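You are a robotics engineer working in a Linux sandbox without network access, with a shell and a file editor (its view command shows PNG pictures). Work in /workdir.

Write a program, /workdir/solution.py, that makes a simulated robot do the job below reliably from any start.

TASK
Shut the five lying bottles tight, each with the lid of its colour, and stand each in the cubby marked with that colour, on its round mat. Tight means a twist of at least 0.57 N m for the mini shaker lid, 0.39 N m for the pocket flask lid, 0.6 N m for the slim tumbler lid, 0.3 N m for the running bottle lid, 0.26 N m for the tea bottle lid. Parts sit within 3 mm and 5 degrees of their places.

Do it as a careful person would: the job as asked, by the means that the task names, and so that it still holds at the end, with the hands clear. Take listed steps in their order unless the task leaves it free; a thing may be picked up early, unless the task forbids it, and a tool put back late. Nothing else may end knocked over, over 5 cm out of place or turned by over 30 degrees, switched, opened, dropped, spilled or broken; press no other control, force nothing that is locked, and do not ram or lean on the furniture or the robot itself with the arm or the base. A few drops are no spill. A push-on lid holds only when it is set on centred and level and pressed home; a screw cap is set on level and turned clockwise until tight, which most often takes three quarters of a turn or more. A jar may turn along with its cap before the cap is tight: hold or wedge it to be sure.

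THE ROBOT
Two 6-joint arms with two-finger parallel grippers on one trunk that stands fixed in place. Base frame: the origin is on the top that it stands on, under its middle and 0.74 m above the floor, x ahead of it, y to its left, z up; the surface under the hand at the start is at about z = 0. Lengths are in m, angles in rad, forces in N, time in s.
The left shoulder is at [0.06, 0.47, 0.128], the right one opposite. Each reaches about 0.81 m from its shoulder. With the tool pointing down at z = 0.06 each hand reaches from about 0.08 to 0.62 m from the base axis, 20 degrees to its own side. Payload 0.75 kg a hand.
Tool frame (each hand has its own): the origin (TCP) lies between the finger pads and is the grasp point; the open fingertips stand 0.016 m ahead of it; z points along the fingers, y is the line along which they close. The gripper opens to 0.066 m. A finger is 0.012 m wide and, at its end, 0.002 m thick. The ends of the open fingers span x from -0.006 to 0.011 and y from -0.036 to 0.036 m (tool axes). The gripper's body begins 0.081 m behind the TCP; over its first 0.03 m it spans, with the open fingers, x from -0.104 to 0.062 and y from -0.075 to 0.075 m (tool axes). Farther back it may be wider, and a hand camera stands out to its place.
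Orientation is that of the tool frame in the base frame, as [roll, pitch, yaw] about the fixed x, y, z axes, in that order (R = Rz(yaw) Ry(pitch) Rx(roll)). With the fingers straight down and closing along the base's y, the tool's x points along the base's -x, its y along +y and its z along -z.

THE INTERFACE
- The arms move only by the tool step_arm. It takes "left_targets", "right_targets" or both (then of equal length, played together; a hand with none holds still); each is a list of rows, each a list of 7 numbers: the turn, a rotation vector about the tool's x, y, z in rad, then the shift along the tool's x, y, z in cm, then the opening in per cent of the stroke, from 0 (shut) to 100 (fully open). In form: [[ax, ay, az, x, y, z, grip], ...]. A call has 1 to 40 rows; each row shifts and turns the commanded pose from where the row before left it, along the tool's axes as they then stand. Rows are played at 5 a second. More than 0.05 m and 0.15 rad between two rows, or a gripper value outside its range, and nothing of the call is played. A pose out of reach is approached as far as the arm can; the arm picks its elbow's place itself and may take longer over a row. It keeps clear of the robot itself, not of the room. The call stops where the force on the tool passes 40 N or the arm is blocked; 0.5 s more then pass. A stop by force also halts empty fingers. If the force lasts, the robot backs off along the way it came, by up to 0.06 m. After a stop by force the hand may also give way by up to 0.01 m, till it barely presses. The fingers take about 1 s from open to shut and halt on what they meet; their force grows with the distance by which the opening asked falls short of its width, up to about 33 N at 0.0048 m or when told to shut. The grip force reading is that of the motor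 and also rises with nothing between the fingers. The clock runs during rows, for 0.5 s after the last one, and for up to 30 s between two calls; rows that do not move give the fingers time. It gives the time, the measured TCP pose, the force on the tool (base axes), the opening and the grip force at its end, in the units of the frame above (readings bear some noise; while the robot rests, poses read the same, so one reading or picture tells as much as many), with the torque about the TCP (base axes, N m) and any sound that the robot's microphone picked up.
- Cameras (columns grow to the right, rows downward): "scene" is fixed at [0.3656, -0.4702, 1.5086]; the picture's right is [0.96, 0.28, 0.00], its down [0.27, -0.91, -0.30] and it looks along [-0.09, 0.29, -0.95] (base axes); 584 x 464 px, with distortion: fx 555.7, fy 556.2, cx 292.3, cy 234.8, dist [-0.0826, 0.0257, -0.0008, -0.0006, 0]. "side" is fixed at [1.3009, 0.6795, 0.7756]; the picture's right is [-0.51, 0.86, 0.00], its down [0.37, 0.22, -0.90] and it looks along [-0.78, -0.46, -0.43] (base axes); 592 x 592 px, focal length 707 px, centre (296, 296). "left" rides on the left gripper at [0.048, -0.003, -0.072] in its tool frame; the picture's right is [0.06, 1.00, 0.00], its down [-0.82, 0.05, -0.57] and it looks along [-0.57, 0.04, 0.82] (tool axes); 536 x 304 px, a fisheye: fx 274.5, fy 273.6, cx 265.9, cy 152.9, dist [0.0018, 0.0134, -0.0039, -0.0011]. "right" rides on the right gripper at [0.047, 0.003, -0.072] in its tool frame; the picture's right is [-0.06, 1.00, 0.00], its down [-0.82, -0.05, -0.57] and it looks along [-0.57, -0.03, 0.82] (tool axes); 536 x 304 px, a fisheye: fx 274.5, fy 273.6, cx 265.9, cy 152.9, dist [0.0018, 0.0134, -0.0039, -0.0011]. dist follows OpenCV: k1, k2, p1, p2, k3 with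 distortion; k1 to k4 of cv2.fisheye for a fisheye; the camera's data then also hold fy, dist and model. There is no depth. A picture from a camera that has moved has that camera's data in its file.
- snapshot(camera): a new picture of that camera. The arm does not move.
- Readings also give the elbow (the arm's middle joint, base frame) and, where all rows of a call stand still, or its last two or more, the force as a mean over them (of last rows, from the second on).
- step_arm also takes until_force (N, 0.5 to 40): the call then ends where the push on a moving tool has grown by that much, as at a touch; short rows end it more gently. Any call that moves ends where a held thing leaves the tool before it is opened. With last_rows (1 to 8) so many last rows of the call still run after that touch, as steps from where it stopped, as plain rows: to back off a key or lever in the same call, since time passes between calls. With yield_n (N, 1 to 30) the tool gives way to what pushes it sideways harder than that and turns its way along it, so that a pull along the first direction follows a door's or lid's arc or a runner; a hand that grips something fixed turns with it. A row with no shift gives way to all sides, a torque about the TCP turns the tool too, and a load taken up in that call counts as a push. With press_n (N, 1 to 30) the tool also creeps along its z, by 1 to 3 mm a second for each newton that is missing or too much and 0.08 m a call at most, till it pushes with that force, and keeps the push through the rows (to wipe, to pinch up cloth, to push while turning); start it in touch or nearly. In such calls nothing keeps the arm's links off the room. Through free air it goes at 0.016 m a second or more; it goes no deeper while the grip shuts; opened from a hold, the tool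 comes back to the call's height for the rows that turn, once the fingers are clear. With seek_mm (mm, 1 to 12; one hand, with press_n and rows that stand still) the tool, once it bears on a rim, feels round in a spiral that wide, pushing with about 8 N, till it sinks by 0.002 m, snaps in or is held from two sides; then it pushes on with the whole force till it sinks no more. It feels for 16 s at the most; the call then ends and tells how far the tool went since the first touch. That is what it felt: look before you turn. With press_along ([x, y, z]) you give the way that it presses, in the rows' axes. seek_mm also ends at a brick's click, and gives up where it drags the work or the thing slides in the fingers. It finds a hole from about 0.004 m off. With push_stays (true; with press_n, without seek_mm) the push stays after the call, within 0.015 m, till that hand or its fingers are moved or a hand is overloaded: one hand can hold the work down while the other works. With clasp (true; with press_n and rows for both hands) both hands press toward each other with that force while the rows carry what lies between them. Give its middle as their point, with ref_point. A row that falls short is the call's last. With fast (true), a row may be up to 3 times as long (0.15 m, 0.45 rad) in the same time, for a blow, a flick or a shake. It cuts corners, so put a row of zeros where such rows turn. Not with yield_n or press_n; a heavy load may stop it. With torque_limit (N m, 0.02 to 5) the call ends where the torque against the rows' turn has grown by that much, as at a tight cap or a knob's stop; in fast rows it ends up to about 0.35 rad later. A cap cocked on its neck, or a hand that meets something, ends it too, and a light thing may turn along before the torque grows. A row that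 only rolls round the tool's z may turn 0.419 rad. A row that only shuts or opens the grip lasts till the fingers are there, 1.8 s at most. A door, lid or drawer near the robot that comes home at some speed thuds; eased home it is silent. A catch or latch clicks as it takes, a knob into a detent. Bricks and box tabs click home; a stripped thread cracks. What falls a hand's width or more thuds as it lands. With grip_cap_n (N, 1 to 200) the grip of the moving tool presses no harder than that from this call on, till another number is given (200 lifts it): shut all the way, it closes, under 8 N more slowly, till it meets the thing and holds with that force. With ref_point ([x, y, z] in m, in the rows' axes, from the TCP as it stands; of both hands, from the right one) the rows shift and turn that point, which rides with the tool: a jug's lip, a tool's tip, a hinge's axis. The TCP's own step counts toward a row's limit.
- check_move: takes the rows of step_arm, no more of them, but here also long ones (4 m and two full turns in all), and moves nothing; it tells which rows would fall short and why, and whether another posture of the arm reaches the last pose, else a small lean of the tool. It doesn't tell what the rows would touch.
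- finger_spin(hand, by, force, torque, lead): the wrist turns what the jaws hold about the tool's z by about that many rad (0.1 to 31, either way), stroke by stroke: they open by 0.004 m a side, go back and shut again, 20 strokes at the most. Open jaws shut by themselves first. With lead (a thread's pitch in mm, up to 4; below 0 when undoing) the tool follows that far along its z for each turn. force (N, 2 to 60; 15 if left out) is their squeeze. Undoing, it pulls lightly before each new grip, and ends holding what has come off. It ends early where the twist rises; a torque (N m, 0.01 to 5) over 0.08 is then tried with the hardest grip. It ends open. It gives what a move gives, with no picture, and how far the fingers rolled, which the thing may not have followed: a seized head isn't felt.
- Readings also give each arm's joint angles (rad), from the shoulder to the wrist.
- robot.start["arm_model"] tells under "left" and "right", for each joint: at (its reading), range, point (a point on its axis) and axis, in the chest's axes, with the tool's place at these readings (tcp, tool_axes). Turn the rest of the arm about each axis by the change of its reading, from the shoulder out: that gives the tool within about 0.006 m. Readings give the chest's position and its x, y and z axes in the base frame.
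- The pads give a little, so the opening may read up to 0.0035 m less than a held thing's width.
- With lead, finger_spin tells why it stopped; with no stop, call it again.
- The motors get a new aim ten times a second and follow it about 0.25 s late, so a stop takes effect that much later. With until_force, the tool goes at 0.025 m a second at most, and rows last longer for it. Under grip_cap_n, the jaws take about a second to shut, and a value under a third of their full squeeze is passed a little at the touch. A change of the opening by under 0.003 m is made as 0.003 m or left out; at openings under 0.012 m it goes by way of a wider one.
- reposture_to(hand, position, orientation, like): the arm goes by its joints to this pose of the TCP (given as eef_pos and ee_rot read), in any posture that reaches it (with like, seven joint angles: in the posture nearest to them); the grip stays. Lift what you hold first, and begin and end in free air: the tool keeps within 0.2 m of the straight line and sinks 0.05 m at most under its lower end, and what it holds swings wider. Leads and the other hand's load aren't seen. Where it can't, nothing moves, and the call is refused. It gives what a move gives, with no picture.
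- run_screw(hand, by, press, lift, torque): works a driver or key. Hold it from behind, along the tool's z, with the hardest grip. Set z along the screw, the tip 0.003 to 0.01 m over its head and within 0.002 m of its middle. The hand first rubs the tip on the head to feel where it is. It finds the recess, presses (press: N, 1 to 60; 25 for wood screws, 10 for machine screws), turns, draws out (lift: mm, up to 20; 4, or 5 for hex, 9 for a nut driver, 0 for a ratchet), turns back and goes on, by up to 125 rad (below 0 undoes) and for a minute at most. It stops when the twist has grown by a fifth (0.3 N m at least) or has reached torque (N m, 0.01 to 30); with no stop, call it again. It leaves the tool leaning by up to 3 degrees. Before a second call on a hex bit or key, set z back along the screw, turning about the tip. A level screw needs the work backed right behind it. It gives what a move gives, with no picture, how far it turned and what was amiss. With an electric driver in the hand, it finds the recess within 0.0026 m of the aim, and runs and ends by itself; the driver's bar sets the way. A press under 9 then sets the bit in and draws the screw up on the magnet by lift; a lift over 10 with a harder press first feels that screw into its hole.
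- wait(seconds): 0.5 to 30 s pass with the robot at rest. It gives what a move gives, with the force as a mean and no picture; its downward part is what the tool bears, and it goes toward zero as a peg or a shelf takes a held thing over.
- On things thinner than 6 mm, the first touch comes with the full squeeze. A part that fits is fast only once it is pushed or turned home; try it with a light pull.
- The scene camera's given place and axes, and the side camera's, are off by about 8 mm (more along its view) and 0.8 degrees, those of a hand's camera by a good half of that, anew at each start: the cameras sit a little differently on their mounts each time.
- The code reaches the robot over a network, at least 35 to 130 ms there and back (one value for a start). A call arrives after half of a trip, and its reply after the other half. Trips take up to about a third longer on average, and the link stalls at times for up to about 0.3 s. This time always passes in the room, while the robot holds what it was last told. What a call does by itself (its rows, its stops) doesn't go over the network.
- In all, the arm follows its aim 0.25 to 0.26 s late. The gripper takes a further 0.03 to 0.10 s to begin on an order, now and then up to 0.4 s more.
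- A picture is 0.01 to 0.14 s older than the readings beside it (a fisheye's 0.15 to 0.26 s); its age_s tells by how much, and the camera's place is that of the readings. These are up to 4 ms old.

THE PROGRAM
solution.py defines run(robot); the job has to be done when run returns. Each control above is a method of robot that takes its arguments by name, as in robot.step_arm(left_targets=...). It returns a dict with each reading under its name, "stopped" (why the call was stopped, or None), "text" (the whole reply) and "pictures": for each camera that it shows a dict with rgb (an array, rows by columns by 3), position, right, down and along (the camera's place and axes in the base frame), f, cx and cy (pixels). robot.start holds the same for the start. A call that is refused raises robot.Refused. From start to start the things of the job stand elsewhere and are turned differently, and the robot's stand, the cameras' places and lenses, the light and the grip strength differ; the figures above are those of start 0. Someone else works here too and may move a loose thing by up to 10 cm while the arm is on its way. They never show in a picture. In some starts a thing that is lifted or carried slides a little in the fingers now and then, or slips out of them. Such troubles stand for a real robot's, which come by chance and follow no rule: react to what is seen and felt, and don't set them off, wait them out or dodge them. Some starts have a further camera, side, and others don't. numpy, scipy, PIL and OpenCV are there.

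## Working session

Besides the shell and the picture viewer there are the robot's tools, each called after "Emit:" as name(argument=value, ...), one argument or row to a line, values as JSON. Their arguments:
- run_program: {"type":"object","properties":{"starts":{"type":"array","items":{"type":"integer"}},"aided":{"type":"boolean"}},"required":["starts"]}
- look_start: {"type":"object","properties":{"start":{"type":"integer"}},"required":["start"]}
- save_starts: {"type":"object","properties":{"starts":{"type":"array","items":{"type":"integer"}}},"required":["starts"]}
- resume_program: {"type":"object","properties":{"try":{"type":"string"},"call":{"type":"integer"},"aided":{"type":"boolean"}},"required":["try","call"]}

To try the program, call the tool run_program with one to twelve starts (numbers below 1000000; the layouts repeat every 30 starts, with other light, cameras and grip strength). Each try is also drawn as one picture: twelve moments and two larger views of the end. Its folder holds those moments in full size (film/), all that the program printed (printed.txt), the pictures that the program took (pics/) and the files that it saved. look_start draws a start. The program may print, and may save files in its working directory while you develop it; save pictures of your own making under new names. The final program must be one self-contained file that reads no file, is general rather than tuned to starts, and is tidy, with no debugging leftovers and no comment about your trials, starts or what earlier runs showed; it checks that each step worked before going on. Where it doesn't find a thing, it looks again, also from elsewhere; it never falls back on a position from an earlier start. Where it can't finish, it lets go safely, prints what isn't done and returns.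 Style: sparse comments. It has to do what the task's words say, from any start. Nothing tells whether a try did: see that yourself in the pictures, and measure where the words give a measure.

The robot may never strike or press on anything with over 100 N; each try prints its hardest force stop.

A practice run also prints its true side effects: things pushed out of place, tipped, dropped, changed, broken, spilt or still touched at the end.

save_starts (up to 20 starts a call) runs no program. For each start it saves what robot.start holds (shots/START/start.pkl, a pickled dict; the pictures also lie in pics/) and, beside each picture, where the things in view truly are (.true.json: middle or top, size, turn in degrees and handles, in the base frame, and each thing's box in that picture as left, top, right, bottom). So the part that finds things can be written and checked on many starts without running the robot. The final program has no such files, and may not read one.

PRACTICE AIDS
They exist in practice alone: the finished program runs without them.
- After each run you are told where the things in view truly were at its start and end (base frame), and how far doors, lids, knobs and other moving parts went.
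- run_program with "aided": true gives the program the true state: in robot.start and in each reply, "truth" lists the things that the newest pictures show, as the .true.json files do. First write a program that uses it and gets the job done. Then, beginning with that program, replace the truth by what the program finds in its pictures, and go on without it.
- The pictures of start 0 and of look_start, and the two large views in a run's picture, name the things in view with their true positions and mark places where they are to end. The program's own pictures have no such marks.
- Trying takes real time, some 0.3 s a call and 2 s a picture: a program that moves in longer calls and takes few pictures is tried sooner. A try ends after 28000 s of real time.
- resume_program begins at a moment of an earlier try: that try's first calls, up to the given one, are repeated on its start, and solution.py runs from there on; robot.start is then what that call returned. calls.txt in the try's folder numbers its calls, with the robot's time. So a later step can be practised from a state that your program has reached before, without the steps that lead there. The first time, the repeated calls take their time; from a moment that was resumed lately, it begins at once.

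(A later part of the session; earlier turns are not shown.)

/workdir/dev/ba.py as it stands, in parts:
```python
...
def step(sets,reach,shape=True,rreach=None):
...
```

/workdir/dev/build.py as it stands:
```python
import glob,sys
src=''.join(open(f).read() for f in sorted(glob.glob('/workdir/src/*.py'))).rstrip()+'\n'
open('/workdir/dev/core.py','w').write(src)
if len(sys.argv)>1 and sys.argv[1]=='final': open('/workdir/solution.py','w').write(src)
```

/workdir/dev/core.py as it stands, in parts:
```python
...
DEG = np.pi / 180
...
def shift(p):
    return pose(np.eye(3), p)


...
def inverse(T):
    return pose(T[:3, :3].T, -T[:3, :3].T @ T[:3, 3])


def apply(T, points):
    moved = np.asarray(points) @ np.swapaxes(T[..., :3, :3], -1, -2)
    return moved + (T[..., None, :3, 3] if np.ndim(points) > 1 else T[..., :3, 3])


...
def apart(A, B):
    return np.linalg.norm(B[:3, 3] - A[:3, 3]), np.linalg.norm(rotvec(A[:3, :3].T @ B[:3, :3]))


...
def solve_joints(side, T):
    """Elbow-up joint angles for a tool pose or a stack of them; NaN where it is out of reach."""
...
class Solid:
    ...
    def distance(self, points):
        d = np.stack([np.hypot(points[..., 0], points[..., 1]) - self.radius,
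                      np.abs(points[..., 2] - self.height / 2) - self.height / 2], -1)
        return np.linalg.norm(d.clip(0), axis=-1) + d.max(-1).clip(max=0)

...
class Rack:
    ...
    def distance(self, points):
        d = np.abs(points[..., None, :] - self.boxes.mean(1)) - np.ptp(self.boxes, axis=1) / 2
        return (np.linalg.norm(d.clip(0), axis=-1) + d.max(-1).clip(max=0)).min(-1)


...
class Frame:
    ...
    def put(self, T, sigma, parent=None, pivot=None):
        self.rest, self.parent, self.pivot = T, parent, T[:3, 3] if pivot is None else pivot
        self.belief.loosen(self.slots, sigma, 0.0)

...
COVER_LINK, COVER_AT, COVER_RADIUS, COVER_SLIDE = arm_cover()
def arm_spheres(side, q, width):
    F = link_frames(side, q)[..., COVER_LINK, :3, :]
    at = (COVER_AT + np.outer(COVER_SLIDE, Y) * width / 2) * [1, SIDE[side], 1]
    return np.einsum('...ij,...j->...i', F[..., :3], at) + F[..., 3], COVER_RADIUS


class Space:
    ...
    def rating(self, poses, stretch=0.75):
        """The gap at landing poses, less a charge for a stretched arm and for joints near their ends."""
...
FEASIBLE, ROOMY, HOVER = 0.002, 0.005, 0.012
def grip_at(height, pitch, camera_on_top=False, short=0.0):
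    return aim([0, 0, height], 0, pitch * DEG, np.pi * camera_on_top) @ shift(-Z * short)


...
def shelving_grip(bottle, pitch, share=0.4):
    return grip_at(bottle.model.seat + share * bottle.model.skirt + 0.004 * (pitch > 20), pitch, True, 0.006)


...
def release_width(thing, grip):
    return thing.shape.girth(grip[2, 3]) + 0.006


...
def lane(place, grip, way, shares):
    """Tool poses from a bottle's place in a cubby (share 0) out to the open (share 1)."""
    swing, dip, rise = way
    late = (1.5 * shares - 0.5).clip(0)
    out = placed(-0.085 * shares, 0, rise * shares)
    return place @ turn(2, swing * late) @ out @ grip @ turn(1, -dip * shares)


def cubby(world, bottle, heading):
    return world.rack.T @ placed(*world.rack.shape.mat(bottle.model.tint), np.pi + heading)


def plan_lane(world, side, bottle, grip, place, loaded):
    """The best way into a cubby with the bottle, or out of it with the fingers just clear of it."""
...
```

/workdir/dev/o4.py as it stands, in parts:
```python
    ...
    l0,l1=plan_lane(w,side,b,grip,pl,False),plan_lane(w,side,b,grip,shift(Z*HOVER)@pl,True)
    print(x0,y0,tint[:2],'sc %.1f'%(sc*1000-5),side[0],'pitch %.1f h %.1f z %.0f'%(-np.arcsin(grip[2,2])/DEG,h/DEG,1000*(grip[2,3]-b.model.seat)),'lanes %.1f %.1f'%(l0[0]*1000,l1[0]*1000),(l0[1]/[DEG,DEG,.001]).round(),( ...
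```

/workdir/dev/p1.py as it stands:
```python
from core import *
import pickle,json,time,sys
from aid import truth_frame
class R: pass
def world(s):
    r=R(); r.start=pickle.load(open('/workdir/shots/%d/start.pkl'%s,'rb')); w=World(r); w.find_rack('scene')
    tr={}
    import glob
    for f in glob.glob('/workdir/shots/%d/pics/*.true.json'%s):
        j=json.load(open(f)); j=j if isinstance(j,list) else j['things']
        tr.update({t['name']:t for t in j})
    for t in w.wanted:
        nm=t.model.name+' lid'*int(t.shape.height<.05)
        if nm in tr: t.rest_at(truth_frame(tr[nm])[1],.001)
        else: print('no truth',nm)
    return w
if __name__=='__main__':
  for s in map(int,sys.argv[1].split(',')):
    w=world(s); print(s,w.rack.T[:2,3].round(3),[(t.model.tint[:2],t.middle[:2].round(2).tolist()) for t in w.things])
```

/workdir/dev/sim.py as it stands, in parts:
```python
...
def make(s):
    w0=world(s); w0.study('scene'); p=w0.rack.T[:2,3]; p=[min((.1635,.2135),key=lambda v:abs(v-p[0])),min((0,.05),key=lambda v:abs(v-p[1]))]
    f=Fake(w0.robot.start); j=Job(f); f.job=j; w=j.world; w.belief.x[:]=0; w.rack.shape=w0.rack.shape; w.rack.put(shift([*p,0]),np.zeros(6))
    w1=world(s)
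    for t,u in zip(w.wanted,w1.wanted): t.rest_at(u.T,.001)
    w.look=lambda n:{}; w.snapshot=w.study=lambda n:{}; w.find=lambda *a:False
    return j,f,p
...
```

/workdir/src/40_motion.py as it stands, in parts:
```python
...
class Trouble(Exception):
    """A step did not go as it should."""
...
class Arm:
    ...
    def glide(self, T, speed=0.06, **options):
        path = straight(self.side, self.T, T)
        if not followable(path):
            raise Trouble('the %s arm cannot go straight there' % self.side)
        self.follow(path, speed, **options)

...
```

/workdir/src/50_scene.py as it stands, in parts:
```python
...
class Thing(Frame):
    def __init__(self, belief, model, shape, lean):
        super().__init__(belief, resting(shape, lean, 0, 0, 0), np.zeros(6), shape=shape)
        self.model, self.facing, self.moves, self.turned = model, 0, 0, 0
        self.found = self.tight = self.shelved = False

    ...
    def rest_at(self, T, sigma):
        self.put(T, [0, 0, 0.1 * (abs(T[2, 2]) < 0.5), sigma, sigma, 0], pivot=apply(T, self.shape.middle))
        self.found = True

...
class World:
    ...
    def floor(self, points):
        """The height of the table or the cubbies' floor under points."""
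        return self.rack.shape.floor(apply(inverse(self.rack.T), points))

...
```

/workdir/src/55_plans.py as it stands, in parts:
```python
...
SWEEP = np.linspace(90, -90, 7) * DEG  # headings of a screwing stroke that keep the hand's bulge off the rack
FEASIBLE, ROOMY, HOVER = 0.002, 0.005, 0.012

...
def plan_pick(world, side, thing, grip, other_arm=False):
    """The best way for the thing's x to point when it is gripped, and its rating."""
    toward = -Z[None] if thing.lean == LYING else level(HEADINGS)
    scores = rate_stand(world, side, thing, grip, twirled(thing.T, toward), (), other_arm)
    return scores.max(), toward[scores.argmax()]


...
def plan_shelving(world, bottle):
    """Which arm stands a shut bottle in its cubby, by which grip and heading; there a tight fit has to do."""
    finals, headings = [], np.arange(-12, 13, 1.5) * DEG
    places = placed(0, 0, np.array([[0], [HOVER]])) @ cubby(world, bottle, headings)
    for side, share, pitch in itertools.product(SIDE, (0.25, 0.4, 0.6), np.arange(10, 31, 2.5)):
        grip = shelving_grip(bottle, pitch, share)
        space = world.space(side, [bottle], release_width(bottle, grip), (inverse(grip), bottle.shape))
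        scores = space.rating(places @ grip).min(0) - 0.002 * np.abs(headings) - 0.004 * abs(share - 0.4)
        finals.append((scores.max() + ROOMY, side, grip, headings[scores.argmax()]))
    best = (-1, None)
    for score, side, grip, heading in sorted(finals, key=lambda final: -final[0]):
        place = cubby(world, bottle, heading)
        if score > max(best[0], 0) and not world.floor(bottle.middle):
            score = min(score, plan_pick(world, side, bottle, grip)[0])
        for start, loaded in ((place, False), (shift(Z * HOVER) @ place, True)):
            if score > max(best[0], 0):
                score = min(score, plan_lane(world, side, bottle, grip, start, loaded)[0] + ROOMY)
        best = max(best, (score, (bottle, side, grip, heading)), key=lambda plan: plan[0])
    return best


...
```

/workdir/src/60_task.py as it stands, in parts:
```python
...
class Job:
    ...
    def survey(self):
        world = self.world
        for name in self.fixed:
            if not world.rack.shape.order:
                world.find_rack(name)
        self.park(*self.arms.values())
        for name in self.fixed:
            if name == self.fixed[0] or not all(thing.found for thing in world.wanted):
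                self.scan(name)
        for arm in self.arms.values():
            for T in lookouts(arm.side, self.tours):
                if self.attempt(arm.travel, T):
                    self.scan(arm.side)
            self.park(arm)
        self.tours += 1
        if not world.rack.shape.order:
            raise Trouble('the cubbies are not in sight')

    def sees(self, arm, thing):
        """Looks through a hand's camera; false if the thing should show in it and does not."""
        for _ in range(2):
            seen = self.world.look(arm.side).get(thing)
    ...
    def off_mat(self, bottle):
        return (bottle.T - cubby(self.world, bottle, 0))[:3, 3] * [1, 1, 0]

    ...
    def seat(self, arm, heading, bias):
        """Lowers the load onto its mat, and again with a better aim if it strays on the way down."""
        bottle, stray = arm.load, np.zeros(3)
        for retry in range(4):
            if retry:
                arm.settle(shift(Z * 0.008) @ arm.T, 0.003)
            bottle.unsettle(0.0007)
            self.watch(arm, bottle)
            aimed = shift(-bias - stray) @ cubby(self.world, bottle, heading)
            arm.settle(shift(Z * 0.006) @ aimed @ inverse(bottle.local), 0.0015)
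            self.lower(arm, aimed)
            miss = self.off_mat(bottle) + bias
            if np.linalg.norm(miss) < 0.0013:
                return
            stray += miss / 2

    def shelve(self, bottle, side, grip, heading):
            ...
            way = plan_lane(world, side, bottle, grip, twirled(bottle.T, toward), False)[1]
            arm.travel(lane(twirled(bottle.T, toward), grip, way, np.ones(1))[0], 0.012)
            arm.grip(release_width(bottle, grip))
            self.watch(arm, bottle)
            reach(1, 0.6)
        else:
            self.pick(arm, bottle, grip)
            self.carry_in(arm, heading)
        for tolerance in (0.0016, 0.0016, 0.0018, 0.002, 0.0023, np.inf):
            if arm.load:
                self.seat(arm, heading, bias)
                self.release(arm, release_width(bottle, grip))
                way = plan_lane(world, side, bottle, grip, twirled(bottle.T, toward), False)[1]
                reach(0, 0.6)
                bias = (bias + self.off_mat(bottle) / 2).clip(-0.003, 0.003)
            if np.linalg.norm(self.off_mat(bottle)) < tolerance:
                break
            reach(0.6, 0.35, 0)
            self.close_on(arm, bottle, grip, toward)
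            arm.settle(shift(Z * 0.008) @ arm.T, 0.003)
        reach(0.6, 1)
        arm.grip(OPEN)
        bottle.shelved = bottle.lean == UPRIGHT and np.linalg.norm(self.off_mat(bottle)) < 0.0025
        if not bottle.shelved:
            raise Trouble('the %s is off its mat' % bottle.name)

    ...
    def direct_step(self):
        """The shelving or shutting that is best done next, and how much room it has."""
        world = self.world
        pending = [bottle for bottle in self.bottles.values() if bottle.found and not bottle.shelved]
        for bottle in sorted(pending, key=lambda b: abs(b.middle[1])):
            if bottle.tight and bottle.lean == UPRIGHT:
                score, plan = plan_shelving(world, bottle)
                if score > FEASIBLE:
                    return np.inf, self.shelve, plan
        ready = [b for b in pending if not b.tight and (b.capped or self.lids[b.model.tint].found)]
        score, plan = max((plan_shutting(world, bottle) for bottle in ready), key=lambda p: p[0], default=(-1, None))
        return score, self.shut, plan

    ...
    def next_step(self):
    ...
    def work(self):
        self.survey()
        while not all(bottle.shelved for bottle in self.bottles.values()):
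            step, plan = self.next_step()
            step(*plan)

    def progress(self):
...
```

```bash
cd /workdir/dev && export OMP_NUM_THREADS=1 && cat > o6.py <<'EOF'
from sim import *
import core,sys
j,f,p=make(1); w=j.world
for t in w.wanted: t.found=False
def parts(space,T):
    q=solve_joints(space.side,T)[None]
    if not np.isfinite(q).all(): return [np.nan]*6
    c,r=arm_spheres(space.side,q,space.width); c=c[0]
    d=space.rack[1].distance(apply(space.rack[0],c))-r
    return [d[m].min()*1000 for m in (COVER_LINK==1,(COVER_LINK>1)&(COVER_LINK<5),(COVER_LINK==5)&(COVER_SLIDE==0),COVER_SLIDE!=0)]+[q[0,2],q[0,4]]
w.rack.put(shift([.2135,0,0]),np.zeros(6)); b=w.bottles['orange']; b.shape=b.model.shut
for pitch in (10,15,20,25,30,35):
  for h in (3,4.5,6,7.5,9):
    grip=shelving_grip(b,pitch,.4); pl=cubby(w,b,h*DEG); side='left'
    space=w.space(side,[b],core.release_width(b,grip),(inverse(grip),b.shape))
    P=parts(space,pl@grip); P2=parts(space,shift(Z*HOVER)@pl@grip)
    l0,l1=plan_lane(w,side,b,grip,pl,False),plan_lane(w,side,b,grip,shift(Z*HOVER)@pl,True)
    L=[np.round(parts(space,T)[:4]).astype(int).tolist() for T in lane(pl,grip,l0[1],np.array([.25,.5,.75,1]))]
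    print(pitch,h,'up %.1f fore %.1f hand %.1f fing %.1f q3 %.2f q5 %.2f'%tuple(P),'hov',np.round(P2[:4]).astype(int).tolist(),'lanes %.1f %.1f'%(l0[0]*1000,l1[0]*1000),(l0[1]/[DEG,DEG,.001]).round().astype(int).tolist(),str(L).replace(' ',''))
EOF
python3 o6.py
```

```text
10 3 up -25.4 fore -23.3 hand 26.6 fing 2.7 q3 0.73 q5 2.13 hov [-22, -19, 27, 3] lanes -40.5 -43.8 [20, 16, 12] [[-28,-20,43,11],[-27,-12,59,15],[10,16,72,15],[41,45,79,21]]
10 4.5 up -17.8 fore -16.8 hand 26.5 fing 1.7 q3 0.78 q5 2.10 hov [-14, -12, 26, 2] lanes -41.2 -39.0 [20, 0, 12] [[-34,-19,48,10],[-29,-9,68,15],[1,8,84,13],[29,30,89,20]]
10 6 up -10.8 fore -10.7 hand 26.3 fing 0.8 q3 0.83 q5 2.07 hov [-7, -6, 26, 1] lanes -25.7 -25.5 [20, 16, 30] [[-22,-18,43,7],[-5,1,59,11],[29,32,71,12],[53,62,73,18]]
10 7.5 up -4.3 fore -5.0 hand 26.1 fing -0.2 q3 0.87 q5 2.04 hov [-1, -1, 26, 0] lanes -13.7 -12.4 [20, 16, 30] [[-13,-10,43,6],[4,8,58,10],[34,38,68,10],[57,65,69,17]]
10 9 up 1.9 fore -2.1 hand 25.8 fing -1.6 q3 0.92 q5 2.02 hov [5, 2, 26, -2] lanes -5.3 -2.6 [20, 16, 30] [[-5,-3,42,4],[12,15,57,8],[39,44,65,8],[62,68,66,15]]
15 3 up -16.8 fore -13.6 hand 20.7 fing 2.8 q3 0.73 q5 2.10 hov [-14, -10, 21, 3] lanes -40.4 -45.0 [20, 0, 12] [[-30,-21,42,10],[-32,-11,62,15],[0,8,80,15],[29,31,88,21]]
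15 4.5 up -9.4 fore -7.2 hand 20.6 fing 1.8 q3 0.78 q5 2.08 hov [-7, -3, 21, 2] lanes -29.5 -29.3 [20, 16, 12] [[-25,-18,37,8],[-7,-1,52,12],[25,30,65,13],[50,58,72,20]]
15 6 up -2.6 fore -2.8 hand 20.4 fing 0.6 q3 0.83 q5 2.05 hov [0, 1, 21, 1] lanes -15.4 -15.8 [20, 16, 30] [[-14,-8,37,6],[3,9,53,10],[32,40,67,12],[56,67,69,18]]
15 7.5 up 2.8 fore 0.4 hand 20.2 fing -0.4 q3 0.87 q5 2.02 hov [5, 5, 21, 0] lanes -5.3 -3.6 [20, 16, 30] [[-5,-1,37,5],[12,17,53,8],[37,46,64,10],[60,71,66,17]]
15 9 up 7.2 fore 3.8 hand 20.0 fing -1.3 q3 0.91 q5 1.99 hov [9, 9, 20, -1] lanes -1.3 1.5 [20, 8, 30] [[0,3,39,4],[14,17,56,8],[38,43,66,8],[60,65,68,15]]
20 3 up -7.9 fore -4.2 hand 14.3 fing 2.7 q3 0.73 q5 2.08 hov [-6, -1, 17, 3] lanes -31.7 -36.5 [40, 16, 12] [[-26,-17,31,8],[18,26,45,7],[62,67,44,2],[99,85,23,1]]
20 4.5 up -1.5 fore -0.1 hand 14.2 fing 1.8 q3 0.78 q5 2.05 hov [0, 4, 16, 2] lanes -17.5 -21.0 [20, 16, 12] [[-15,-8,31,6],[1,9,46,11],[29,38,59,13],[52,64,67,20]]
20 6 up 3.3 fore 4.1 hand 14.1 fing 0.9 q3 0.83 q5 2.02 hov [5, 9, 16, 1] lanes -5.3 -5.5 [20, 16, 30] [[-5,1,31,4],[11,18,48,9],[36,48,62,12],[58,73,65,18]]
20 7.5 up 7.9 fore 8.1 hand 13.9 fing -0.4 q3 0.87 q5 1.99 hov [10, 13, 16, 0] lanes -0.4 2.6 [20, 16, 30] [[3,9,31,3],[17,25,48,7],[41,53,60,10],[63,77,62,17]]
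20 9 up 12.3 fore 12.1 hand 13.6 fing -1.6 q3 0.91 q5 1.97 hov [14, 17, 16, -2] lanes -1.5 1.4 [20, 0, 30] [[4,8,35,2],[15,19,55,7],[38,42,66,8],[58,61,70,15]]
25 3 up -0.6 fore 5.5 hand 9.1 fing 2.7 q3 0.73 q5 2.06 hov [0, 9, 16, -4] lanes -19.4 -26.1 [40, 16, 12] [[-15,-5,26,6],[23,35,40,5],[66,74,40,1],[102,93,20,1]]
25 4.5 up 4.5 fore 10.3 hand 9.0 fing 1.7 q3 0.78 q5 2.03 hov [5, 14, 16, -5] lanes -5.9 -8.4 [20, 16, 12] [[-5,4,26,5],[9,19,41,9],[33,47,55,13],[56,71,62,20]]
25 6 up 9.3 fore 14.8 hand 8.9 fing 0.7 q3 0.82 q5 2.00 hov [11, 19, 16, -5] lanes 0.8 -2.1 [20, 16, 12] [[3,11,26,3],[15,26,41,8],[39,53,54,12],[60,75,59,19]]
25 7.5 up 13.9 fore 19.1 hand 8.7 fing -0.4 q3 0.87 q5 1.97 hov [15, 24, 15, -5] lanes -0.2 -2.4 [20, 0, 12] [[4,11,30,3],[14,19,49,8],[35,41,65,10],[55,59,70,16]]
25 9 up 18.3 fore 23.2 hand 8.5 fing -1.6 q3 0.91 q5 1.94 hov [20, 28, 15, -5] lanes -1.6 -3.4 [20, 0, 30] [[10,18,31,1],[21,28,51,6],[42,51,63,8],[62,69,66,15]]
30 3 up 5.7 fore 16.0 hand 5.4 fing 2.8 q3 0.74 q5 2.03 hov [6, 20, 11, -8] lanes -7.6 -12.0 [20, 16, 12] [[-4,6,21,4],[8,21,36,9],[32,49,50,14],[54,73,60,22]]
30 4.5 up 10.6 fore 20.7 hand 5.3 fing 1.7 q3 0.79 q5 2.00 hov [11, 25, 11, -8] lanes 1.7 -5.8 [20, 16, 12] [[2,14,21,2],[14,29,36,8],[37,55,49,12],[59,77,57,20]]
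30 6 up 15.2 fore 25.1 hand 5.3 fing 0.6 q3 0.83 q5 1.97 hov [16, 29, 11, -8] lanes 0.6 -5.7 [20, 0, 12] [[4,14,25,2],[13,21,44,8],[34,43,61,12],[54,62,69,18]]
30 7.5 up 19.6 fore 29.2 hand 5.1 fing -0.4 q3 0.87 q5 1.95 hov [21, 33, 11, -8] lanes -0.3 -6.9 [20, 0, 30] [[10,21,27,0],[19,30,47,7],[40,52,61,10],[60,71,66,16]]
30 9 up 23.8 fore 32.8 hand 5.0 fing -1.3 q3 0.91 q5 1.92 hov [25, 37, 11, -8] lanes -1.3 -6.9 [20, 0, 30] [[15,26,26,-1],[25,36,47,5],[45,57,59,8],[64,75,63,14]]
35 3 up 12.4 fore 26.9 hand 3.6 fing 0.7 q3 0.76 q5 2.00 hov [12, 29, 8, -11] lanes -1.4 -9.2 [20, 16, 12] [[3,18,17,2],[14,32,31,7],[37,57,44,12],[57,80,54,22]]
35 4.5 up 17.0 fore 31.1 hand 3.5 fing 0.7 q3 0.80 q5 1.97 hov [17, 35, 8, -11] lanes -0.4 -8.8 [20, 0, 12] [[4,17,20,2],[12,23,39,8],[32,45,57,13],[52,64,67,19]]
35 6 up 21.3 fore 35.1 hand 3.4 fing 0.7 q3 0.84 q5 1.95 hov [22, 39, 8, -11] lanes -0.7 -9.3 [20, 0, 12] [[10,24,20,1],[18,31,39,7],[37,51,56,12],[57,68,64,18]]
35 7.5 up 25.5 fore 37.8 hand 3.2 fing 0.1 q3 0.88 q5 1.92 hov [26, 43, 8, -11] lanes -0.8 -9.3 [20, 0, 12] [[15,29,20,0],[23,37,38,5],[42,55,55,10],[61,71,61,16]]
35 9 up 29.5 fore 40.5 hand 3.0 fing -0.7 q3 0.91 q5 1.89 hov [30, 46, 8, -11] lanes -1.4 -9.3 [20, 0, 12] [[20,34,20,-1],[28,42,38,3],[47,58,54,8],[65,75,58,14]]
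```

```bash
cd /workdir/dev && export OMP_NUM_THREADS=1 && cat > o7.py <<'EOF'
from sim import *
import core,sys
j,f,p=make(1); w=j.world
for t in w.wanted: t.found=False
def parts(space,T):
    q=solve_joints(space.side,T)[None]
    if not np.isfinite(q).all(): return [np.nan]*6
    c,r=arm_spheres(space.side,q,space.width); c=c[0]
    d=space.rack[1].distance(apply(space.rack[0],c))-r
    return [d[m].min()*1000 for m in (COVER_LINK==1,(COVER_LINK>1)&(COVER_LINK<5),(COVER_LINK==5)&(COVER_SLIDE==0),COVER_SLIDE!=0)]+[q[0,2],q[0,4]]
w.rack.put(shift([.2135,0,0]),np.zeros(6)); b=w.bottles['orange']; b.shape=b.model.shut
side='left'; R=[]
for hover in (.012,.008):
 for short in (.006,.010):
  for height in (.11,.12,.13,.14,.145,.15):
   best=[]
   for pitch in np.arange(17.5,41,2.5):
    for h in (1.5,3,4.5,6,7.5):
     grip=grip_at(height,pitch,True,short); pl=cubby(w,b,h*DEG)
     space=w.space(side,[b],core.release_width(b,grip),(inverse(grip),b.shape))
     sc=space.rating(np.array([pl@grip,shift(Z*hover)@pl@grip])).min()
     if sc<-.001: continue
     l0,l1=plan_lane(w,side,b,grip,pl,False),plan_lane(w,side,b,grip,shift(Z*hover)@pl,True)
     best.append((min(sc,l0[0],l1[0])*1000,pitch,h,sc*1000,l0[0]*1000,l1[0]*1000,*parts(space,pl@grip)))
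   best.sort(reverse=True)
   print(hover,short,height,'%.1f p%.1f h%.1f | %.1f %.1f %.1f up %.1f fore %.1f hand %.1f fing %.1f q3 %.2f q5 %.2f'%best[0] if best else '')
EOF
python3 o7.py
```

```text
0.012 0.006 0.11 0.1 p27.5 h6.0 | 0.2 0.1 3.1 up 6.4 fore 3.9 hand 9.4 fing 0.2 q3 0.90 q5 1.93
0.012 0.006 0.12 0.2 p25.0 h6.0 | 0.2 0.4 2.1 up 5.0 fore 3.2 hand 8.6 fing 0.2 q3 0.88 q5 1.96
0.012 0.006 0.13 4.2 p22.5 h7.5 | 4.2 4.4 5.7 up 8.1 fore 6.6 hand 10.5 fing 4.2 q3 0.90 q5 1.96
0.012 0.006 0.14 0.7 p25.0 h6.0 | 0.7 0.8 2.7 up 8.2 fore 11.5 hand 7.2 fing 0.7 q3 0.84 q5 1.99
0.012 0.006 0.145 -0.4 p22.5 h7.5 | -0.4 -0.3 1.7 up 10.7 fore 12.9 hand 10.6 fing -0.4 q3 0.87 q5 1.98
0.012 0.006 0.15 -0.5 p17.5 h7.5 | -0.2 -0.5 0.4 up 6.2 fore 6.1 hand 17.2 fing -0.2 q3 0.86 q5 2.01
0.012 0.01 0.11 0.3 p30.0 h6.0 | 0.3 0.4 3.3 up 8.6 fore 8.7 hand 6.7 fing 0.3 q3 0.89 q5 1.92
0.012 0.01 0.12 0.3 p30.0 h6.0 | 0.3 0.4 3.3 up 10.2 fore 13.0 hand 3.4 fing 0.3 q3 0.87 q5 1.94
0.012 0.01 0.13 0.8 p30.0 h6.0 | 0.8 0.9 3.8 up 11.6 fore 17.1 hand 3.4 fing 0.8 q3 0.85 q5 1.96
0.012 0.01 0.14 -0.1 p27.5 h6.0 | -0.1 0.7 1.6 up 9.7 fore 15.6 hand 7.6 fing 0.6 q3 0.82 q5 1.99
0.012 0.01 0.145 -0.4 p22.5 h7.5 | -0.4 -0.3 1.4 up 9.3 fore 12.1 hand 14.5 fing -0.2 q3 0.85 q5 1.99
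0.012 0.01 0.15 -4.0 p17.5 h7.5 | -0.4 -4.0 -3.5 up 4.9 fore 5.8 hand 21.0 fing -0.4 q3 0.84 q5 2.02
0.008 0.006 0.11 1.0 p30.0 h4.5 | 1.0 1.1 1.8 up 5.6 fore 5.6 hand 5.3 fing 1.2 q3 0.87 q5 1.94
0.008 0.006 0.12 0.2 p25.0 h6.0 | 0.2 0.4 1.8 up 5.0 fore 3.2 hand 8.6 fing 0.2 q3 0.88 q5 1.96
0.008 0.006 0.13 4.2 p22.5 h7.5 | 4.2 4.4 5.4 up 8.1 fore 6.6 hand 10.5 fing 4.2 q3 0.90 q5 1.96
0.008 0.006 0.14 0.8 p30.0 h4.5 | 0.8 1.7 2.3 up 9.8 fore 17.7 hand 0.8 fing 1.7 q3 0.81 q5 1.99
0.008 0.006 0.145 0.7 p25.0 h6.0 | 0.7 0.8 2.7 up 8.9 fore 13.5 hand 7.8 fing 0.7 q3 0.83 q5 2.00
0.008 0.006 0.15 -0.5 p17.5 h7.5 | -0.2 -0.5 0.4 up 6.2 fore 6.1 hand 17.2 fing -0.2 q3 0.86 q5 2.01
0.008 0.01 0.11 0.3 p30.0 h6.0 | 0.3 0.4 3.0 up 8.6 fore 8.7 hand 6.7 fing 0.3 q3 0.89 q5 1.92
0.008 0.01 0.12 0.3 p30.0 h6.0 | 0.3 0.4 3.3 up 10.2 fore 13.0 hand 3.4 fing 0.3 q3 0.87 q5 1.94
0.008 0.01 0.13 0.8 p30.0 h6.0 | 0.8 0.9 3.8 up 11.6 fore 17.1 hand 3.4 fing 0.8 q3 0.85 q5 1.96
0.008 0.01 0.14 0.8 p30.0 h6.0 | 0.8 0.9 3.6 up 12.8 fore 20.9 hand 4.6 fing 0.8 q3 0.83 q5 1.97
0.008 0.01 0.145 -0.3 p22.5 h7.5 | -0.2 -0.3 2.5 up 9.3 fore 12.1 hand 14.5 fing -0.2 q3 0.85 q5 1.99
0.008 0.01 0.15 -0.4 p20.0 h7.5 | -0.4 0.1 0.4 up 7.4 fore 9.7 hand 18.2 fing -0.4 q3 0.84 q5 2.01
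```

```bash
cd /workdir && n=$(grep -n "STEP shelve" runs/021_start8/debug.txt | sed -n 2p | cut -d: -f1); tail -n +$n runs/021_start8/debug.txt | grep -A48 -m1 "> seat" | cut -c1-130; echo; n=$(grep -n "STEP shelve gr" runs/021_start7/debug.txt | cut -d: -f1); tail -n +$n runs/021_start7/debug.txt | grep -A36 -m1 "> seat" | cut -c1-130; cat dev/aid.py
```

```text
197 > seat right
198 look right d0.3 rack:15/0 orS*:72/2(6,1,-1) 
199   glide r [-4.8  0.7  6.9  0.4 -0.1  0.8] q3 0.84
200   glide r [-0.6  1.   4.4  0.6 -0.3 -0.2] q3 0.85
201   glide r [ 0.1  0.4 -0.9  0.1  0.1 -0. ] q3 0.85
202   glide r [ 0.6 -0.3  1.1  0.1  0.2  0.1] q3 0.86
203   glide r [-0.1 -0.1  3.5  0.4  1.1 -0.3] q3 0.87
203   off orS held [-3.  1.]
204   glide r [-1.2 -0.2 -7.1 -0.9 -0.4 -0. ] q3 0.88
205   glide r [ 0.1 -0.2 -0.7 -0.2 -0.5  0.3] q3 0.85
206 look right d0.2 rack:20/0 orS*:118/3(7,-0,-0) 
207   glide r [0.6 0.  2.7 0.4 0.  0.2] q3 0.84
208   glide r [ 0.1  0.9 -0.3  0.3  0.2 -0.2] q3 0.85
209   glide r [ 0.5 -0.2  1.6  0.3 -0.2 -0.1] q3 0.86
209   off orS held [ 2.5 -0. ]
210   glide r [ 0.4  1.4 -2.9 -0.2 -0.1 -0.2] q3 0.85
211   glide r [-0.4 -0.   2.8  0.2 -0.3  0. ] q3 0.85
212 look right d0.2 rack:20/0 orS*:112/0(8,1,-1) 
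213   glide r [ 1.2 -1.   4.2  0.4 -0.4  0. ] q3 0.85
214   glide r [-0.5 -0.1 -0.3  0.  -0.   0.3] q3 0.85
215   glide r [ 0.2 -0.4  1.3  0.3  0.5 -0. ] q3 0.87
216   glide r [-0.8  0.   4.3  0.4  0.8 -0.1] q3 0.88
216   off orS held [-2.7  0.5]
217   glide r [-1.3  0.3 -7.4 -0.8 -0.8 -0. ] q3 0.88
218   glide r [-1.6 -0.4 -2.2 -0.5 -0.1  0.3] q3 0.87
219 look right d0.2 rack:16/0 orS*:118/5(6,-0,-1) 
220   glide r [-0.2 -0.2  1.1  0.3  0.  -0. ] q3 0.86
221   glide r [0.3 0.2 1.4 0.  0.3 0.1] q3 0.85
222   glide r [0.3 0.2 4.4 0.  0.3 0.1] q3 0.85
222   off orS held [ 1.2 -0.5]
222 > release right
225 look right d0.4 rack:59/1 orS:100/4(8,0,0) piL:17/0(6,-1,0) 
225   off orS  [ 1.7 -1.1]
225   off orS  [ 1.7 -1.1]
227 look right d0.2 rack:38/0 orS:111/5(7,0,0) 
229 look right d0.4 rack:31/0 orS:107/7(7,1,0) 
229 > close_on right orS
230   glide r [14.6 -2.8  5.1  0.8 -0.  -2.2] q3 0.87
231   event None stopped in row 4 (right hand): the force on the tool passed its limit at 40 N (the readings are from after the st
231 Setback: the right arm was stopped: stopped in row 4 (right hand): the force on the tool passed its limit at 40 N (the reading
231 Traceback (most recent call last):
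  File "/workdir/dev/core.py", line 992, in settle
    self.glide(T)
    ~~~~~~~~~~^^^
  File "/workdir/dev/wrap.py", line 47, in glide
    _glide(a,T,*x,**k); note('  glide',a.side[0],diff(T,a.T).round(1),'q3 %.2f'%a.q[2])
    ~~~~~~^^^^^^^^^^^^
  File "/workdir/dev/core.py", line 968, in glide
    self.follow(path, speed, **options)

240 > seat right
241 look right d0.4 rack:8/0 grS*:41/1(5,-2,1|4d) 
242   glide r [-2.1 -1.1  1.4  0.3  0.2  0.4] q3 1.60
243   glide r [-1.3 -0.8  0.   0.2  0.2  0.2] q3 1.59
244   glide r [ 0.6 -0.3 -0.5  0.2  0.  -0.3] q3 1.59
245   glide r [ 1.4  0.3  3.2  0.2  0.  -0.4] q3 1.59
245   off grS held [1.4 0.9]
246   glide r [ 0.3  0.1 -4.6 -0.7  0.3  0. ] q3 1.59
247   glide r [ 0.1  0.4  0.1 -0.  -0.1  0. ] q3 1.58
248 look right d0.3 grS*:57/1(2,0,-0|2d) 
249   glide r [ 0.5  0.2  2.4  0.3 -0.5 -0.1] q3 1.59
250   glide r [-0.9 -0.1 -0.2  0.1  0.   0.1] q3 1.60
251   glide r [-0.8 -0.2  2.   0.2  0.2  0.1] q3 1.60
251   off grS held [-2.  -0.1]
252   glide r [-0.2 -0.5 -4.8 -0.2 -0.  -0.2] q3 1.60
253   glide r [-0.1 -0.1  0.8 -0.2  0.3 -0. ] q3 1.59
254 look right d0.2 rack:8/0 grS*:57/1(-1,0,-0) 
255   glide r [-0.8  0.5  2.1  0.1  0.1  0.2] q3 1.59
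256   glide r [ 1.   0.2  0.4 -0.  -0.3 -0. ] q3 1.58
257   glide r [ 1.1  0.3  1.8  0.3 -0.1 -0. ] q3 1.59
257   off grS held [1.7 0.6]
258   glide r [-0.6 -0.5 -3.5 -0.3  0.3 -0. ] q3 1.59
259   glide r [-0.3 -0.1  0.3 -0.3  0.  -0. ] q3 1.58
260 look right d0.2 rack:8/0 grS*:55/0(0,1,-1) 
261   glide r [ 0.3 -0.   0.8  0.3 -0.2 -0.1] q3 1.59
262   glide r [ 1.  -0.1  1.8  0.2 -0.2  0.2] q3 1.59
262   off grS held [ 1.  -0.2]
262 > release right
265 look right d0.5 rack:39/0 grS:75/3(-1,1,0) 
265   off grS  [ 0.8 -0.2]
265   off grS  [ 0.8 -0.2]
267 look right d0.5 rack:84/1 grS:85/0(0,0,0) 
268   off grS  [ 1.5 -0.4]
268 > next_step
269 look scene d0.1 pi:21/0(-4,-1,-1) cr:12/0(-1,-2,0) piL:24/0(1,-3,0) crL:24/2(2,-2,0) orL:68/0(3,-2,0) 
269 STEP shut cr r 513.5 
270 > pick left crL
"""dev world initialised from the truth"""
from core import *
from base import Log
import pickle
np.set_printoptions(precision=2,suppress=True,linewidth=200)
COL={m.name:t for t,m in MODELS.items()}
def truth_frame(t):
    c=np.array(t['centre'],float)
    if 'lid' in t['name']: return MODELS[COL[t['name'][:-4]]].lid,shift([c[0],c[1],t['foot_top_z'][0]])
    b=MODELS[COL[t['name']]].bottle; T=turn(2,(t['yaw']-90)*DEG)@turn(1,t['tilt']*DEG)
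    return b,shift(c-T[:3,2]*b.height/2)@T
def diff(A,B): return np.r_[(B[:3,3]-A[:3,3])*1000,rotvec(B[:3,:3]@A[:3,:3].T)/DEG]
class Aid:
    def __init__(s,robot,rx,ry):
        s.robot=Log(robot); st=s.reading=robot.start; B=s.belief=Belief(); s.arms={h:Arm(s,h) for h in SIDE}; s.cams={}; s.white={}; s.things={}
        for t in st.get('truth',[]):
            sh,T=truth_frame(t); s.things[t['name']]=Frame(B,T,[0,0,.01*('lid' not in t['name']),.0005,.0005,0],shape=sh)
        s.rack=Frame(B,shift([rx,ry,0]),[0,0,.002,.001,.001,0],shape=Rack(['blue','green','orange','pink','cream']))
        for c,p in st['pictures'].items():
            v=View(p); s.white[c]=v.white
            if c in SIDE:
                tool=s.arms[c].tool; s.cams[c]=Frame(B,inverse(read_pose(st,c))@v.stated,[.3*DEG]*3+[.005]*3,tool); S,B.P=fit(v,s.cams[c],[tool])
            else: s.cams[c]=Frame(B,v.stated,[.6*DEG]*3+[.008]*3)
            S,B.P=fit(v,s.cams[c],[s.rack,*s.things.values()])
    def look(s,c,only=None):
        r=s.robot.snapshot(camera=c); s.truth={t['name']:t for t in r.get('truth',[])}; v=View(r['pictures'][c],s.white[c])
        T0=s.cams[c].T; S,s.belief.P=fit(v,s.cams[c],only or [s.rack,*s.things.values()])
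        print(s.robot.n,'look',c,'innov',diff(T0,s.cams[c].T),' '.join('%s%s:%d/%d'%(getattr(t.shape,'tint','rack')[:2],'L'*int(getattr(t.shape,'height',1)<.05),x.support,x.against) for t,x in S.items() if x.support+x.against>8))
        if S: np.save('dbg_%03d.npy'%s.robot.n,np.vstack([np.c_[x.pixels,np.where(x.sure<.3,0,1+(np.abs(x.miss)>1))] for x in S.values()]))
        return S
    def space(s,arm,ignore=()):
        o=s.arms[OTHER[arm.side]]
        return Space(arm.side,arm.width,s.rack,[(t.T,t.shape) for t in s.things.values() if t is not arm.load and t not in ignore],o.spheres(),arm.load and (arm.load.local,arm.load.shape))
    def save(s):
        r=s.robot; s.robot=None; pickle.dump(s,open('w_%03d.pkl'%r.n,'wb')); s.robot=r; print('saved',r.n)
    def tr(s,*names):
        r=s.robot.snapshot(camera='side'); s.truth={t['name']:t for t in r.get('truth',[])}
        return [(t['centre'],t['yaw'],t['tilt'],t['foot_top_z'],{k:v for k,v in t.items() if k not in ('name','centre','yaw','tilt','foot_top_z','size','box')}) for n in names for t in [s.truth.get(n)] if t]
def resume(robot,run,n):
    w=pickle.load(open('/workdir/runs/%s/w_%03d.pkl'%(run,n),'rb')); w.robot=Log(robot); w.robot.n=n; return w
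```

```bash
cd /workdir && python3 - <<'EOF'
import re
def sub(f,a,b):
    s=open(f).read(); assert s.count(a)==1,(f,a,s.count(a)); open(f,'w').write(s.replace(a,b))
P='src/55_plans.py'; T='src/60_task.py'; M='src/40_motion.py'; S='src/50_scene.py'
sub(P,'0.002, 0.005, 0.012','0.002, 0.005, 0.008')
sub(P,"""        finals.append((scores.max() + ROOMY, side, grip, headings[scores.argmax()]))
    best = (-1, None)
    for score, side, grip, heading in sorted(finals, key=lambda final: -final[0]):
        place = cubby(world, bottle, heading)
        if score > max(best[0], 0) and not world.floor(bottle.middle):
            score = min(score, plan_pick(world, side, bottle, grip)[0])
        for start, loaded in ((place, False), (shift(Z * HOVER) @ place, True)):
            if score > max(best[0], 0):
                score = min(score, plan_lane(world, side, bottle, grip, start, loaded)[0] + ROOMY)
""","""        if scores.max() > -ROOMY:
            pick = 1 if world.floor(bottle.middle) else plan_pick(world, side, bottle, grip)[0]
            finals += [(min(scores[k] + ROOMY, pick), side, grip, headings[k]) for k in np.argsort(-scores)[:3]]
    best = (-1, None)
    for score, side, grip, heading in sorted(finals, key=lambda final: -final[0]):
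        for height, loaded in ((0, False), (HOVER, True)):
            if score > max(best[0], 0):
                place = shift(Z * height) @ cubby(world, bottle, heading)
                score = min(score, plan_lane(world, side, bottle, grip, place, loaded)[0] + ROOMY)
""")
sub(P,"np.arange(10, 31, 2.5)):","np.arange(10, 29, 2.5)):")
sub(T,'''        """Lowers the load onto its mat, and again with a better aim if it strays on the way down."""
        bottle, stray = arm.load, np.zeros(3)
        for retry in range(4):
            if retry:
''','''        """Lowers the load onto its mat, and again if it strays on the way down."""
        bottle, stray = arm.load, np.zeros(3)
        for retry in range(9):
            if retry:
''')
sub(T,'''            if np.linalg.norm(miss) < 0.0013:
                return
            stray += miss / 2
''','''            if np.linalg.norm(miss) < 0.001 + 0.00015 * retry:
                return
            stray += miss / 5
''')
sub(T,'''        for tolerance in (0.0016, 0.0016, 0.0018, 0.002, 0.0023, np.inf):
            if arm.load:
''','''        for retry in itertools.count():
            if arm.load:
''')
sub(T,'''            if np.linalg.norm(self.off_mat(bottle)) < tolerance:
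                break
''','''            tolerance = min(0.0025, 0.0018 + 0.0002 * retry + 0.0005 * bottle.setbacks)
            if np.linalg.norm(self.off_mat(bottle)) < tolerance or retry == 5:
                break
''')
sub(T,'''        pending = [bottle for bottle in self.bottles.values() if bottle.found and not bottle.shelved]
''','''        pending = [bottle for bottle in self.bottles.values() if bottle.found and not bottle.shelved]
        pending = [bottle for bottle in pending if bottle.setbacks <= 1 + min(b.setbacks for b in pending)]
''')
sub(T,'''            step, plan = self.next_step()
            step(*plan)
''','''            step, (thing, *plan) = self.next_step()
            try:
                step(thing, *plan)
            except self.troubles:
                thing.setbacks += 1
                raise
            thing.setbacks = 0
''')
sub(S,"self.model, self.facing, self.moves, self.turned = model, 0, 0, 0","self.model = model\n        self.facing = self.moves = self.setbacks = self.turned = 0")
sub(T,'''            raise Trouble('the cubbies are not in sight')
''','''            raise Trouble('the cubbies are not in sight')
        for bottle in self.bottles.values():
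            if bottle.tight and not bottle.found:  # a cubby hides it from all but a look from straight ahead
                bottle.rest_at(cubby(world, bottle, 0), 0.005)
''')
sub(M,'''                return
            self.glide(T)
''','''                return
            self.glide(T)
            if apart(self.T, T)[0] > 0.012:
                raise Trouble('the %s hand is held back' % self.side)
''')
EOF
python3 dev/build.py && cd dev && export OMP_NUM_THREADS=1 && python3 o4.py | grep -E " or | bl " && grep -h "glide" ../runs/021_*/debug.txt | python3 -c "
import sys,re,numpy as np
E=np.array([[float(x) for x in re.search(r'\[(.*)\]',l).group(1).split()] for l in sys.stdin]); d=np.linalg.norm(E[:,:3],axis=1); print(len(d),np.percentile(d,[50,90,99]),np.sort(d)[-25:].round(1))"
```

```text
0.2135 0 bl sc 2.1 r pitch 20.0 h -3.0 z 10 lanes 5.0 2.8 [-20.   8.  12.] [-20.   0.  12.] up 112.2 fore 67.2 hand 14.7 fing 4.3 q3 1.83 q5 2.06 0.1s
0.2135 0 or sc -0.1 l pitch 25.0 h 6.0 z 13 lanes 0.8 2.7 [20. 16. 12.] [20. 16. 12.] up 8.8 fore 13.2 hand 7.7 fing 0.7 q3 0.83 q5 2.00 0.4s
0.2135 0.05 bl sc 2.9 r pitch 17.5 h -3.0 z 10 lanes 5.2 4.5 [-20.   8.  12.] [-20.   0.  12.] up 131.5 fore 62.0 hand 17.6 fing 4.4 q3 1.70 q5 2.07 0.1s
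0.2135 0.05 or sc 2.8 l pitch 25.0 h 1.5 z 13 lanes 3.5 3.6 [20. 16. 30.] [20. 16. 12.] up 8.9 fore 35.4 hand 8.0 fing 3.7 q3 1.07 q5 2.03 0.2s
0.1635 0 bl sc 5.6 r pitch 15.0 h 0.0 z 9 lanes 9.9 10.6 [-20.   0.  12.] [-20.   0.  12.] up 101.5 fore 73.8 hand 20.8 fing 6.2 q3 1.98 q5 2.04 0.1s
0.1635 0 or sc 4.6 l pitch 20.0 h 0.0 z 13 lanes 5.1 5.9 [20. 16. 30.] [20. 16. 30.] up 9.4 fore 21.8 hand 14.4 fing 4.6 q3 0.94 q5 2.01 0.2s
0.1635 0.05 bl sc 5.7 r pitch 12.5 h 0.0 z 9 lanes 10.5 12.5 [-20.   0.  30.] [-20.   0.  12.] up 136.5 fore 70.5 hand 23.8 fing 6.3 q3 1.85 q5 2.05 0.1s
0.1635 0.05 or sc 2.6 l pitch 25.0 h 1.5 z 13 lanes 2.9 3.5 [20. 16. 30.] [20. 16. 30.] up 3.2 fore 55.6 hand 8.0 fing 3.7 q3 1.28 q5 1.92 0.2sTraceback (most recent call last):
  File "<string>", line 3, in <module>
    E=np.array([[float(x) for x in re.search(r'\[(.*)\]',l).group(1).split()] for l in sys.stdin]); d=np.linalg.norm(E[:,:3],axis=1); print(len(d),np.percentile(d,[50,90,99]),np.sort(d)[-25:].round(1))
                                   ^^^^^^^^^^^^^^^^^^^^^^^^^^^^^^
AttributeError: 'NoneType' object has no attribute 'group'
```

```bash
cd /workdir/dev && export OMP_NUM_THREADS=1 && grep -hE "^[0-9]+ +glide" ../runs/021_*/debug.txt | python3 -c "
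import sys,re,numpy as np
E=np.array([[float(x) for x in re.search(r'\[(.*)\]',l).group(1).split()] for l in sys.stdin]); d=np.linalg.norm(E[:,:3],axis=1); print(len(d),np.percentile(d,[50,90,99]),np.sort(d)[-25:].round(1))"; (timeout 560 python3 sim.py 13,14,15,16,17,18,19,20,21 > /tmp/simA.txt 2>&1 &) ; timeout 560 python3 sim.py 22,23,24,25,26,27,28,29,8 > /tmp/simB.txt 2>&1; sleep 5; cat /tmp/simA.txt /tmp/simB.txt | sed 's/STEP //g' | cut -c1-260
```

```text
1544 [2.00997512 4.6092292  9.00324164] [ 8.1  8.1  8.3  8.3  8.4  8.6  8.7  8.7  9.   9.   9.5  9.7  9.7  9.7
 10.  10.2 10.7 11.4 11.6 13.5 14.2 14.5 15.6 15.7 17.4]
13 [0.2135, 0] OK calls 331 t 692 cpu 33 shut G<, shelve G>, shut B<, shelve B>, shut O>, shelve O<, shut C>, shelve C<, move Pl<, shut P>, shelve P<
14 [0.1635, 0] OK calls 345 t 738 cpu 39 shut B<, shelve B>, shut O>, shelve O<, shut C>, shelve C<, move Pl<, shut P>, shelve P<, move Gl>, shut G<, shelve G>
15 [0.1635, 0] OK calls 333 t 716 cpu 37 shut B<, shelve B>, shut P>, shelve P<, shut O>, shelve O<, shut C>, shelve C<, move Gl>, shut G<, shelve G>
16 [0.2135, 0] OK calls 322 t 673 cpu 28 shut B<, shelve B>, shut P>, shelve P<, shut O>, shelve O<, shut C>, shelve C<, shut G<, shelve G>
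17 [0.2135, 0.05] OK calls 333 t 702 cpu 32 shut B<, shelve B>, shut P>, shelve P<, shut O>, shelve O<, shut C>, shelve C<, move Gl>, shut G<, shelve G>
18 [0.2135, 0] OK calls 344 t 724 cpu 35 shut B<, shelve B>, shut O>, shelve O<, shut C>, shelve C<, move Gl>, shut G<, shelve G>, move Pl<, shut P>, shelve P<
19 [0.2135, 0] OK calls 349 t 748 cpu 38 shut B<, shelve B>, shut O>, shelve O<, shut C>, shelve C<, move Pl<, shut P>, shelve P<, move Gl>, shut G<, shelve G>
20 [0.1635, 0] OK calls 333 t 713 cpu 37 shut B<, shelve B>, shut P>, shelve P<, shut C>, shelve C<, shut O>, shelve O<, move Gl>, shut G<, shelve G>
21 [0.2135, 0.05] OK calls 345 t 731 cpu 35 shut P>, shelve P<, shut O>, shelve O<, shut C>, shelve C<, move Bl>, shut B<, shelve B>, move Gl<, shut G<, shelve G>
22 [0.1635, 0] OK calls 322 t 687 cpu 33 shut P>, shelve P<, shut G<, shelve G>, shut O>, shelve O<, shut B<, shelve B>, shut C>, shelve C<
23 [0.2135, 0] OK calls 334 t 713 cpu 34 shut O>, shelve O<, shut B<, shelve B>, shut C>, shelve C<, shut G<, shelve G>, move Pl<, shut P>, shelve P<
24 [0.2135, 0] OK calls 336 t 728 cpu 35 shut B<, shelve B>, shut O>, shelve O<, shut C>, shelve C<, shut P>, shelve P<, move Gl>, shut G<, shelve G>
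25 [0.2135, 0] OK calls 335 t 712 cpu 34 shut P>, shelve P<, shut C>, shelve C<, shut O>, shelve O<, shut B<, shelve B>, move Gl>, shut G<, shelve G>
26 [0.2135, 0.05] OK calls 346 t 741 cpu 36 shut B<, shelve B>, shut O>, shelve O<, shut C>, shelve C<, move Pl<, shut P>, shelve P<, move Gl>, shut G<, shelve G>
27 [0.2135, 0.05] OK calls 346 t 736 cpu 35 shut B<, shelve B>, shut O>, shelve O<, shut C>, shelve C<, move Gl>, shut G<, shelve G>, move Pl<, shut P>, shelve P<
28 [0.2135, 0] OK calls 333 t 702 cpu 32 shut O>, shelve O<, shut C>, shelve C<, shut B<, shelve B>, shut G<, shelve G>, move Pl<, shut P>, shelve P<
29 [0.2135, 0] OK calls 347 t 741 cpu 37 shut O>, shelve O<, shut B<, shelve B>, shut C>, shelve C<, move Pl<, shut P>, shelve P<, move Gl>, shut G<, shelve G>
8 [0.2135, 0] OK calls 348 t 746 cpu 39 shut O>, shelve O<, shut C>, shelve C<, shut B<, shelve B>, move Pl<, shut P>, shelve P<, move Gl>, shut G<, shelve G>
```

```bash
cd /workdir && python3 - <<'EOF'
import re,glob,numpy as np
for f in sorted(glob.glob('runs/021_*/debug.txt')):
    last=''
    L=open(f).read().split('\n')
    for i,l in enumerate(L):
        if re.match(r'\d+ > ',l): last=l
        if re.match(r'\d+ +glide',l):
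            e=np.array([float(x) for x in re.search(r'\[(.*)\]',l).group(1).split()])
            if np.linalg.norm(e[:3])>9.6: print(f[9:16],last,'|',re.sub(' +',' ',l),'| next:',re.sub(' +',' ',L[i+1])[:50])
EOF
```

```text
start3/ 189 > set_on right bl blL | 192 glide r [-0.6 1. 9.6 0.8 -0.6 0.3] q3 0.68 | next: 193 look right d0.1 rack:32/0 pi:14/0(-0,-2,-0) bl
start3/ 564 > set_on left pi piL | 575 glide l [ 0.7 -0.6 -10.2 0.8 0.7 0. ] q3 0.54 | next: 576 glide l [ 0.3 -0.6 -9.5 0.5 0.2 0.1] q3 0.57
start5/ 187 > screw right grS | 189 glide r [-1.9 -2.3 9.2 0.7 -0.2 -0.2] q3 0.86 | next: 190 glide r [0.1 0.1 1.1 0.2 0.1 0.2] q3 0.85
start5/ 291 > set_on left pi piL | 296 glide l [ -1.4 1.4 -14.4 1.4 0.9 0.1] q3 0.54 | next: 297 glide l [ 1.3 -1.5 4.1 -0.3 -0.5 0.1] q3 0.45
start5/ 308 > screw left piS | 310 glide l [-6. -1.9 -8.7 0.5 0.8 -0.1] q3 0.64 | next: 311 glide l [-0.1 -1.1 -2.2 0.4 0.3 -0.1] q3 0.58
start7/ 185 > screw right grS | 187 glide r [ -0.1 1.3 -11.5 -1.2 0.7 -0.1] q3 1.06 | next: 188 glide r [ 0.8 1. -11.3 -1. 0.7 -0. ] q3 1.06
start7/ 185 > screw right grS | 188 glide r [ 0.8 1. -11.3 -1. 0.7 -0. ] q3 1.06 | next: 189 glide r [-0.3 0.7 -0.7 0.1 0. -0. ] q3 1.07
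start8/ 151 > close_on right orS | 152 glide r [16.1 -3.7 5.6 0.9 -0. -2.5] q3 0.87 | next: 153 glide r [14.7 -4.2 3. 0.5 0.3 -2.4] q3 0.88
start8/ 151 > close_on right orS | 153 glide r [14.7 -4.2 3. 0.5 0.3 -2.4] q3 0.88 | next: 154 glide r [13.6 -3.9 1.6 0.4 -0.2 -2. ] q3 0.87
start8/ 151 > close_on right orS | 154 glide r [13.6 -3.9 1.6 0.4 -0.2 -2. ] q3 0.87 | next: 155 event None stopped in row 3 (right hand): the 
start8/ 186 > close_on right orS | 196 glide r [-9.5 1.3 -1.2 -0.4 0.5 1.6] q3 0.86 | next: 197 glide r [-9.8 1.9 0.8 0. 0.3 1.6] q3 0.86
start8/ 186 > close_on right orS | 197 glide r [-9.8 1.9 0.8 0. 0.3 1.6] q3 0.86 | next: 197 > seat right
start8/ 229 > close_on right orS | 230 glide r [14.6 -2.8 5.1 0.8 -0. -2.2] q3 0.87 | next: 231 event None stopped in row 4 (right hand): the 
start9/ 206 > screw left orS | 208 glide l [ 1.8 0.4 -13.4 0.8 0.9 0.2] q3 0.78 | next: 209 glide l [ 2.1 0.7 -8. 0.7 0.7 0.2] q3 0.76
```

```bash
cd /workdir && python3 - <<'EOF'
def sub(f,a,b):
    s=open(f).read(); assert s.count(a)==1,(f,a,s.count(a)); open(f,'w').write(s.replace(a,b))
sub('src/40_motion.py',"            if apart(self.T, T)[0] > 0.012:\n","            if np.linalg.norm((self.T - T)[:2, 3]) > 0.011:\n")
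EOF
python3 dev/build.py && cat solution.py
```

```text
import sys; sys.path.insert(0,'/workdir/dev')
from wrap import *
def run(robot): full(robot,3)
```

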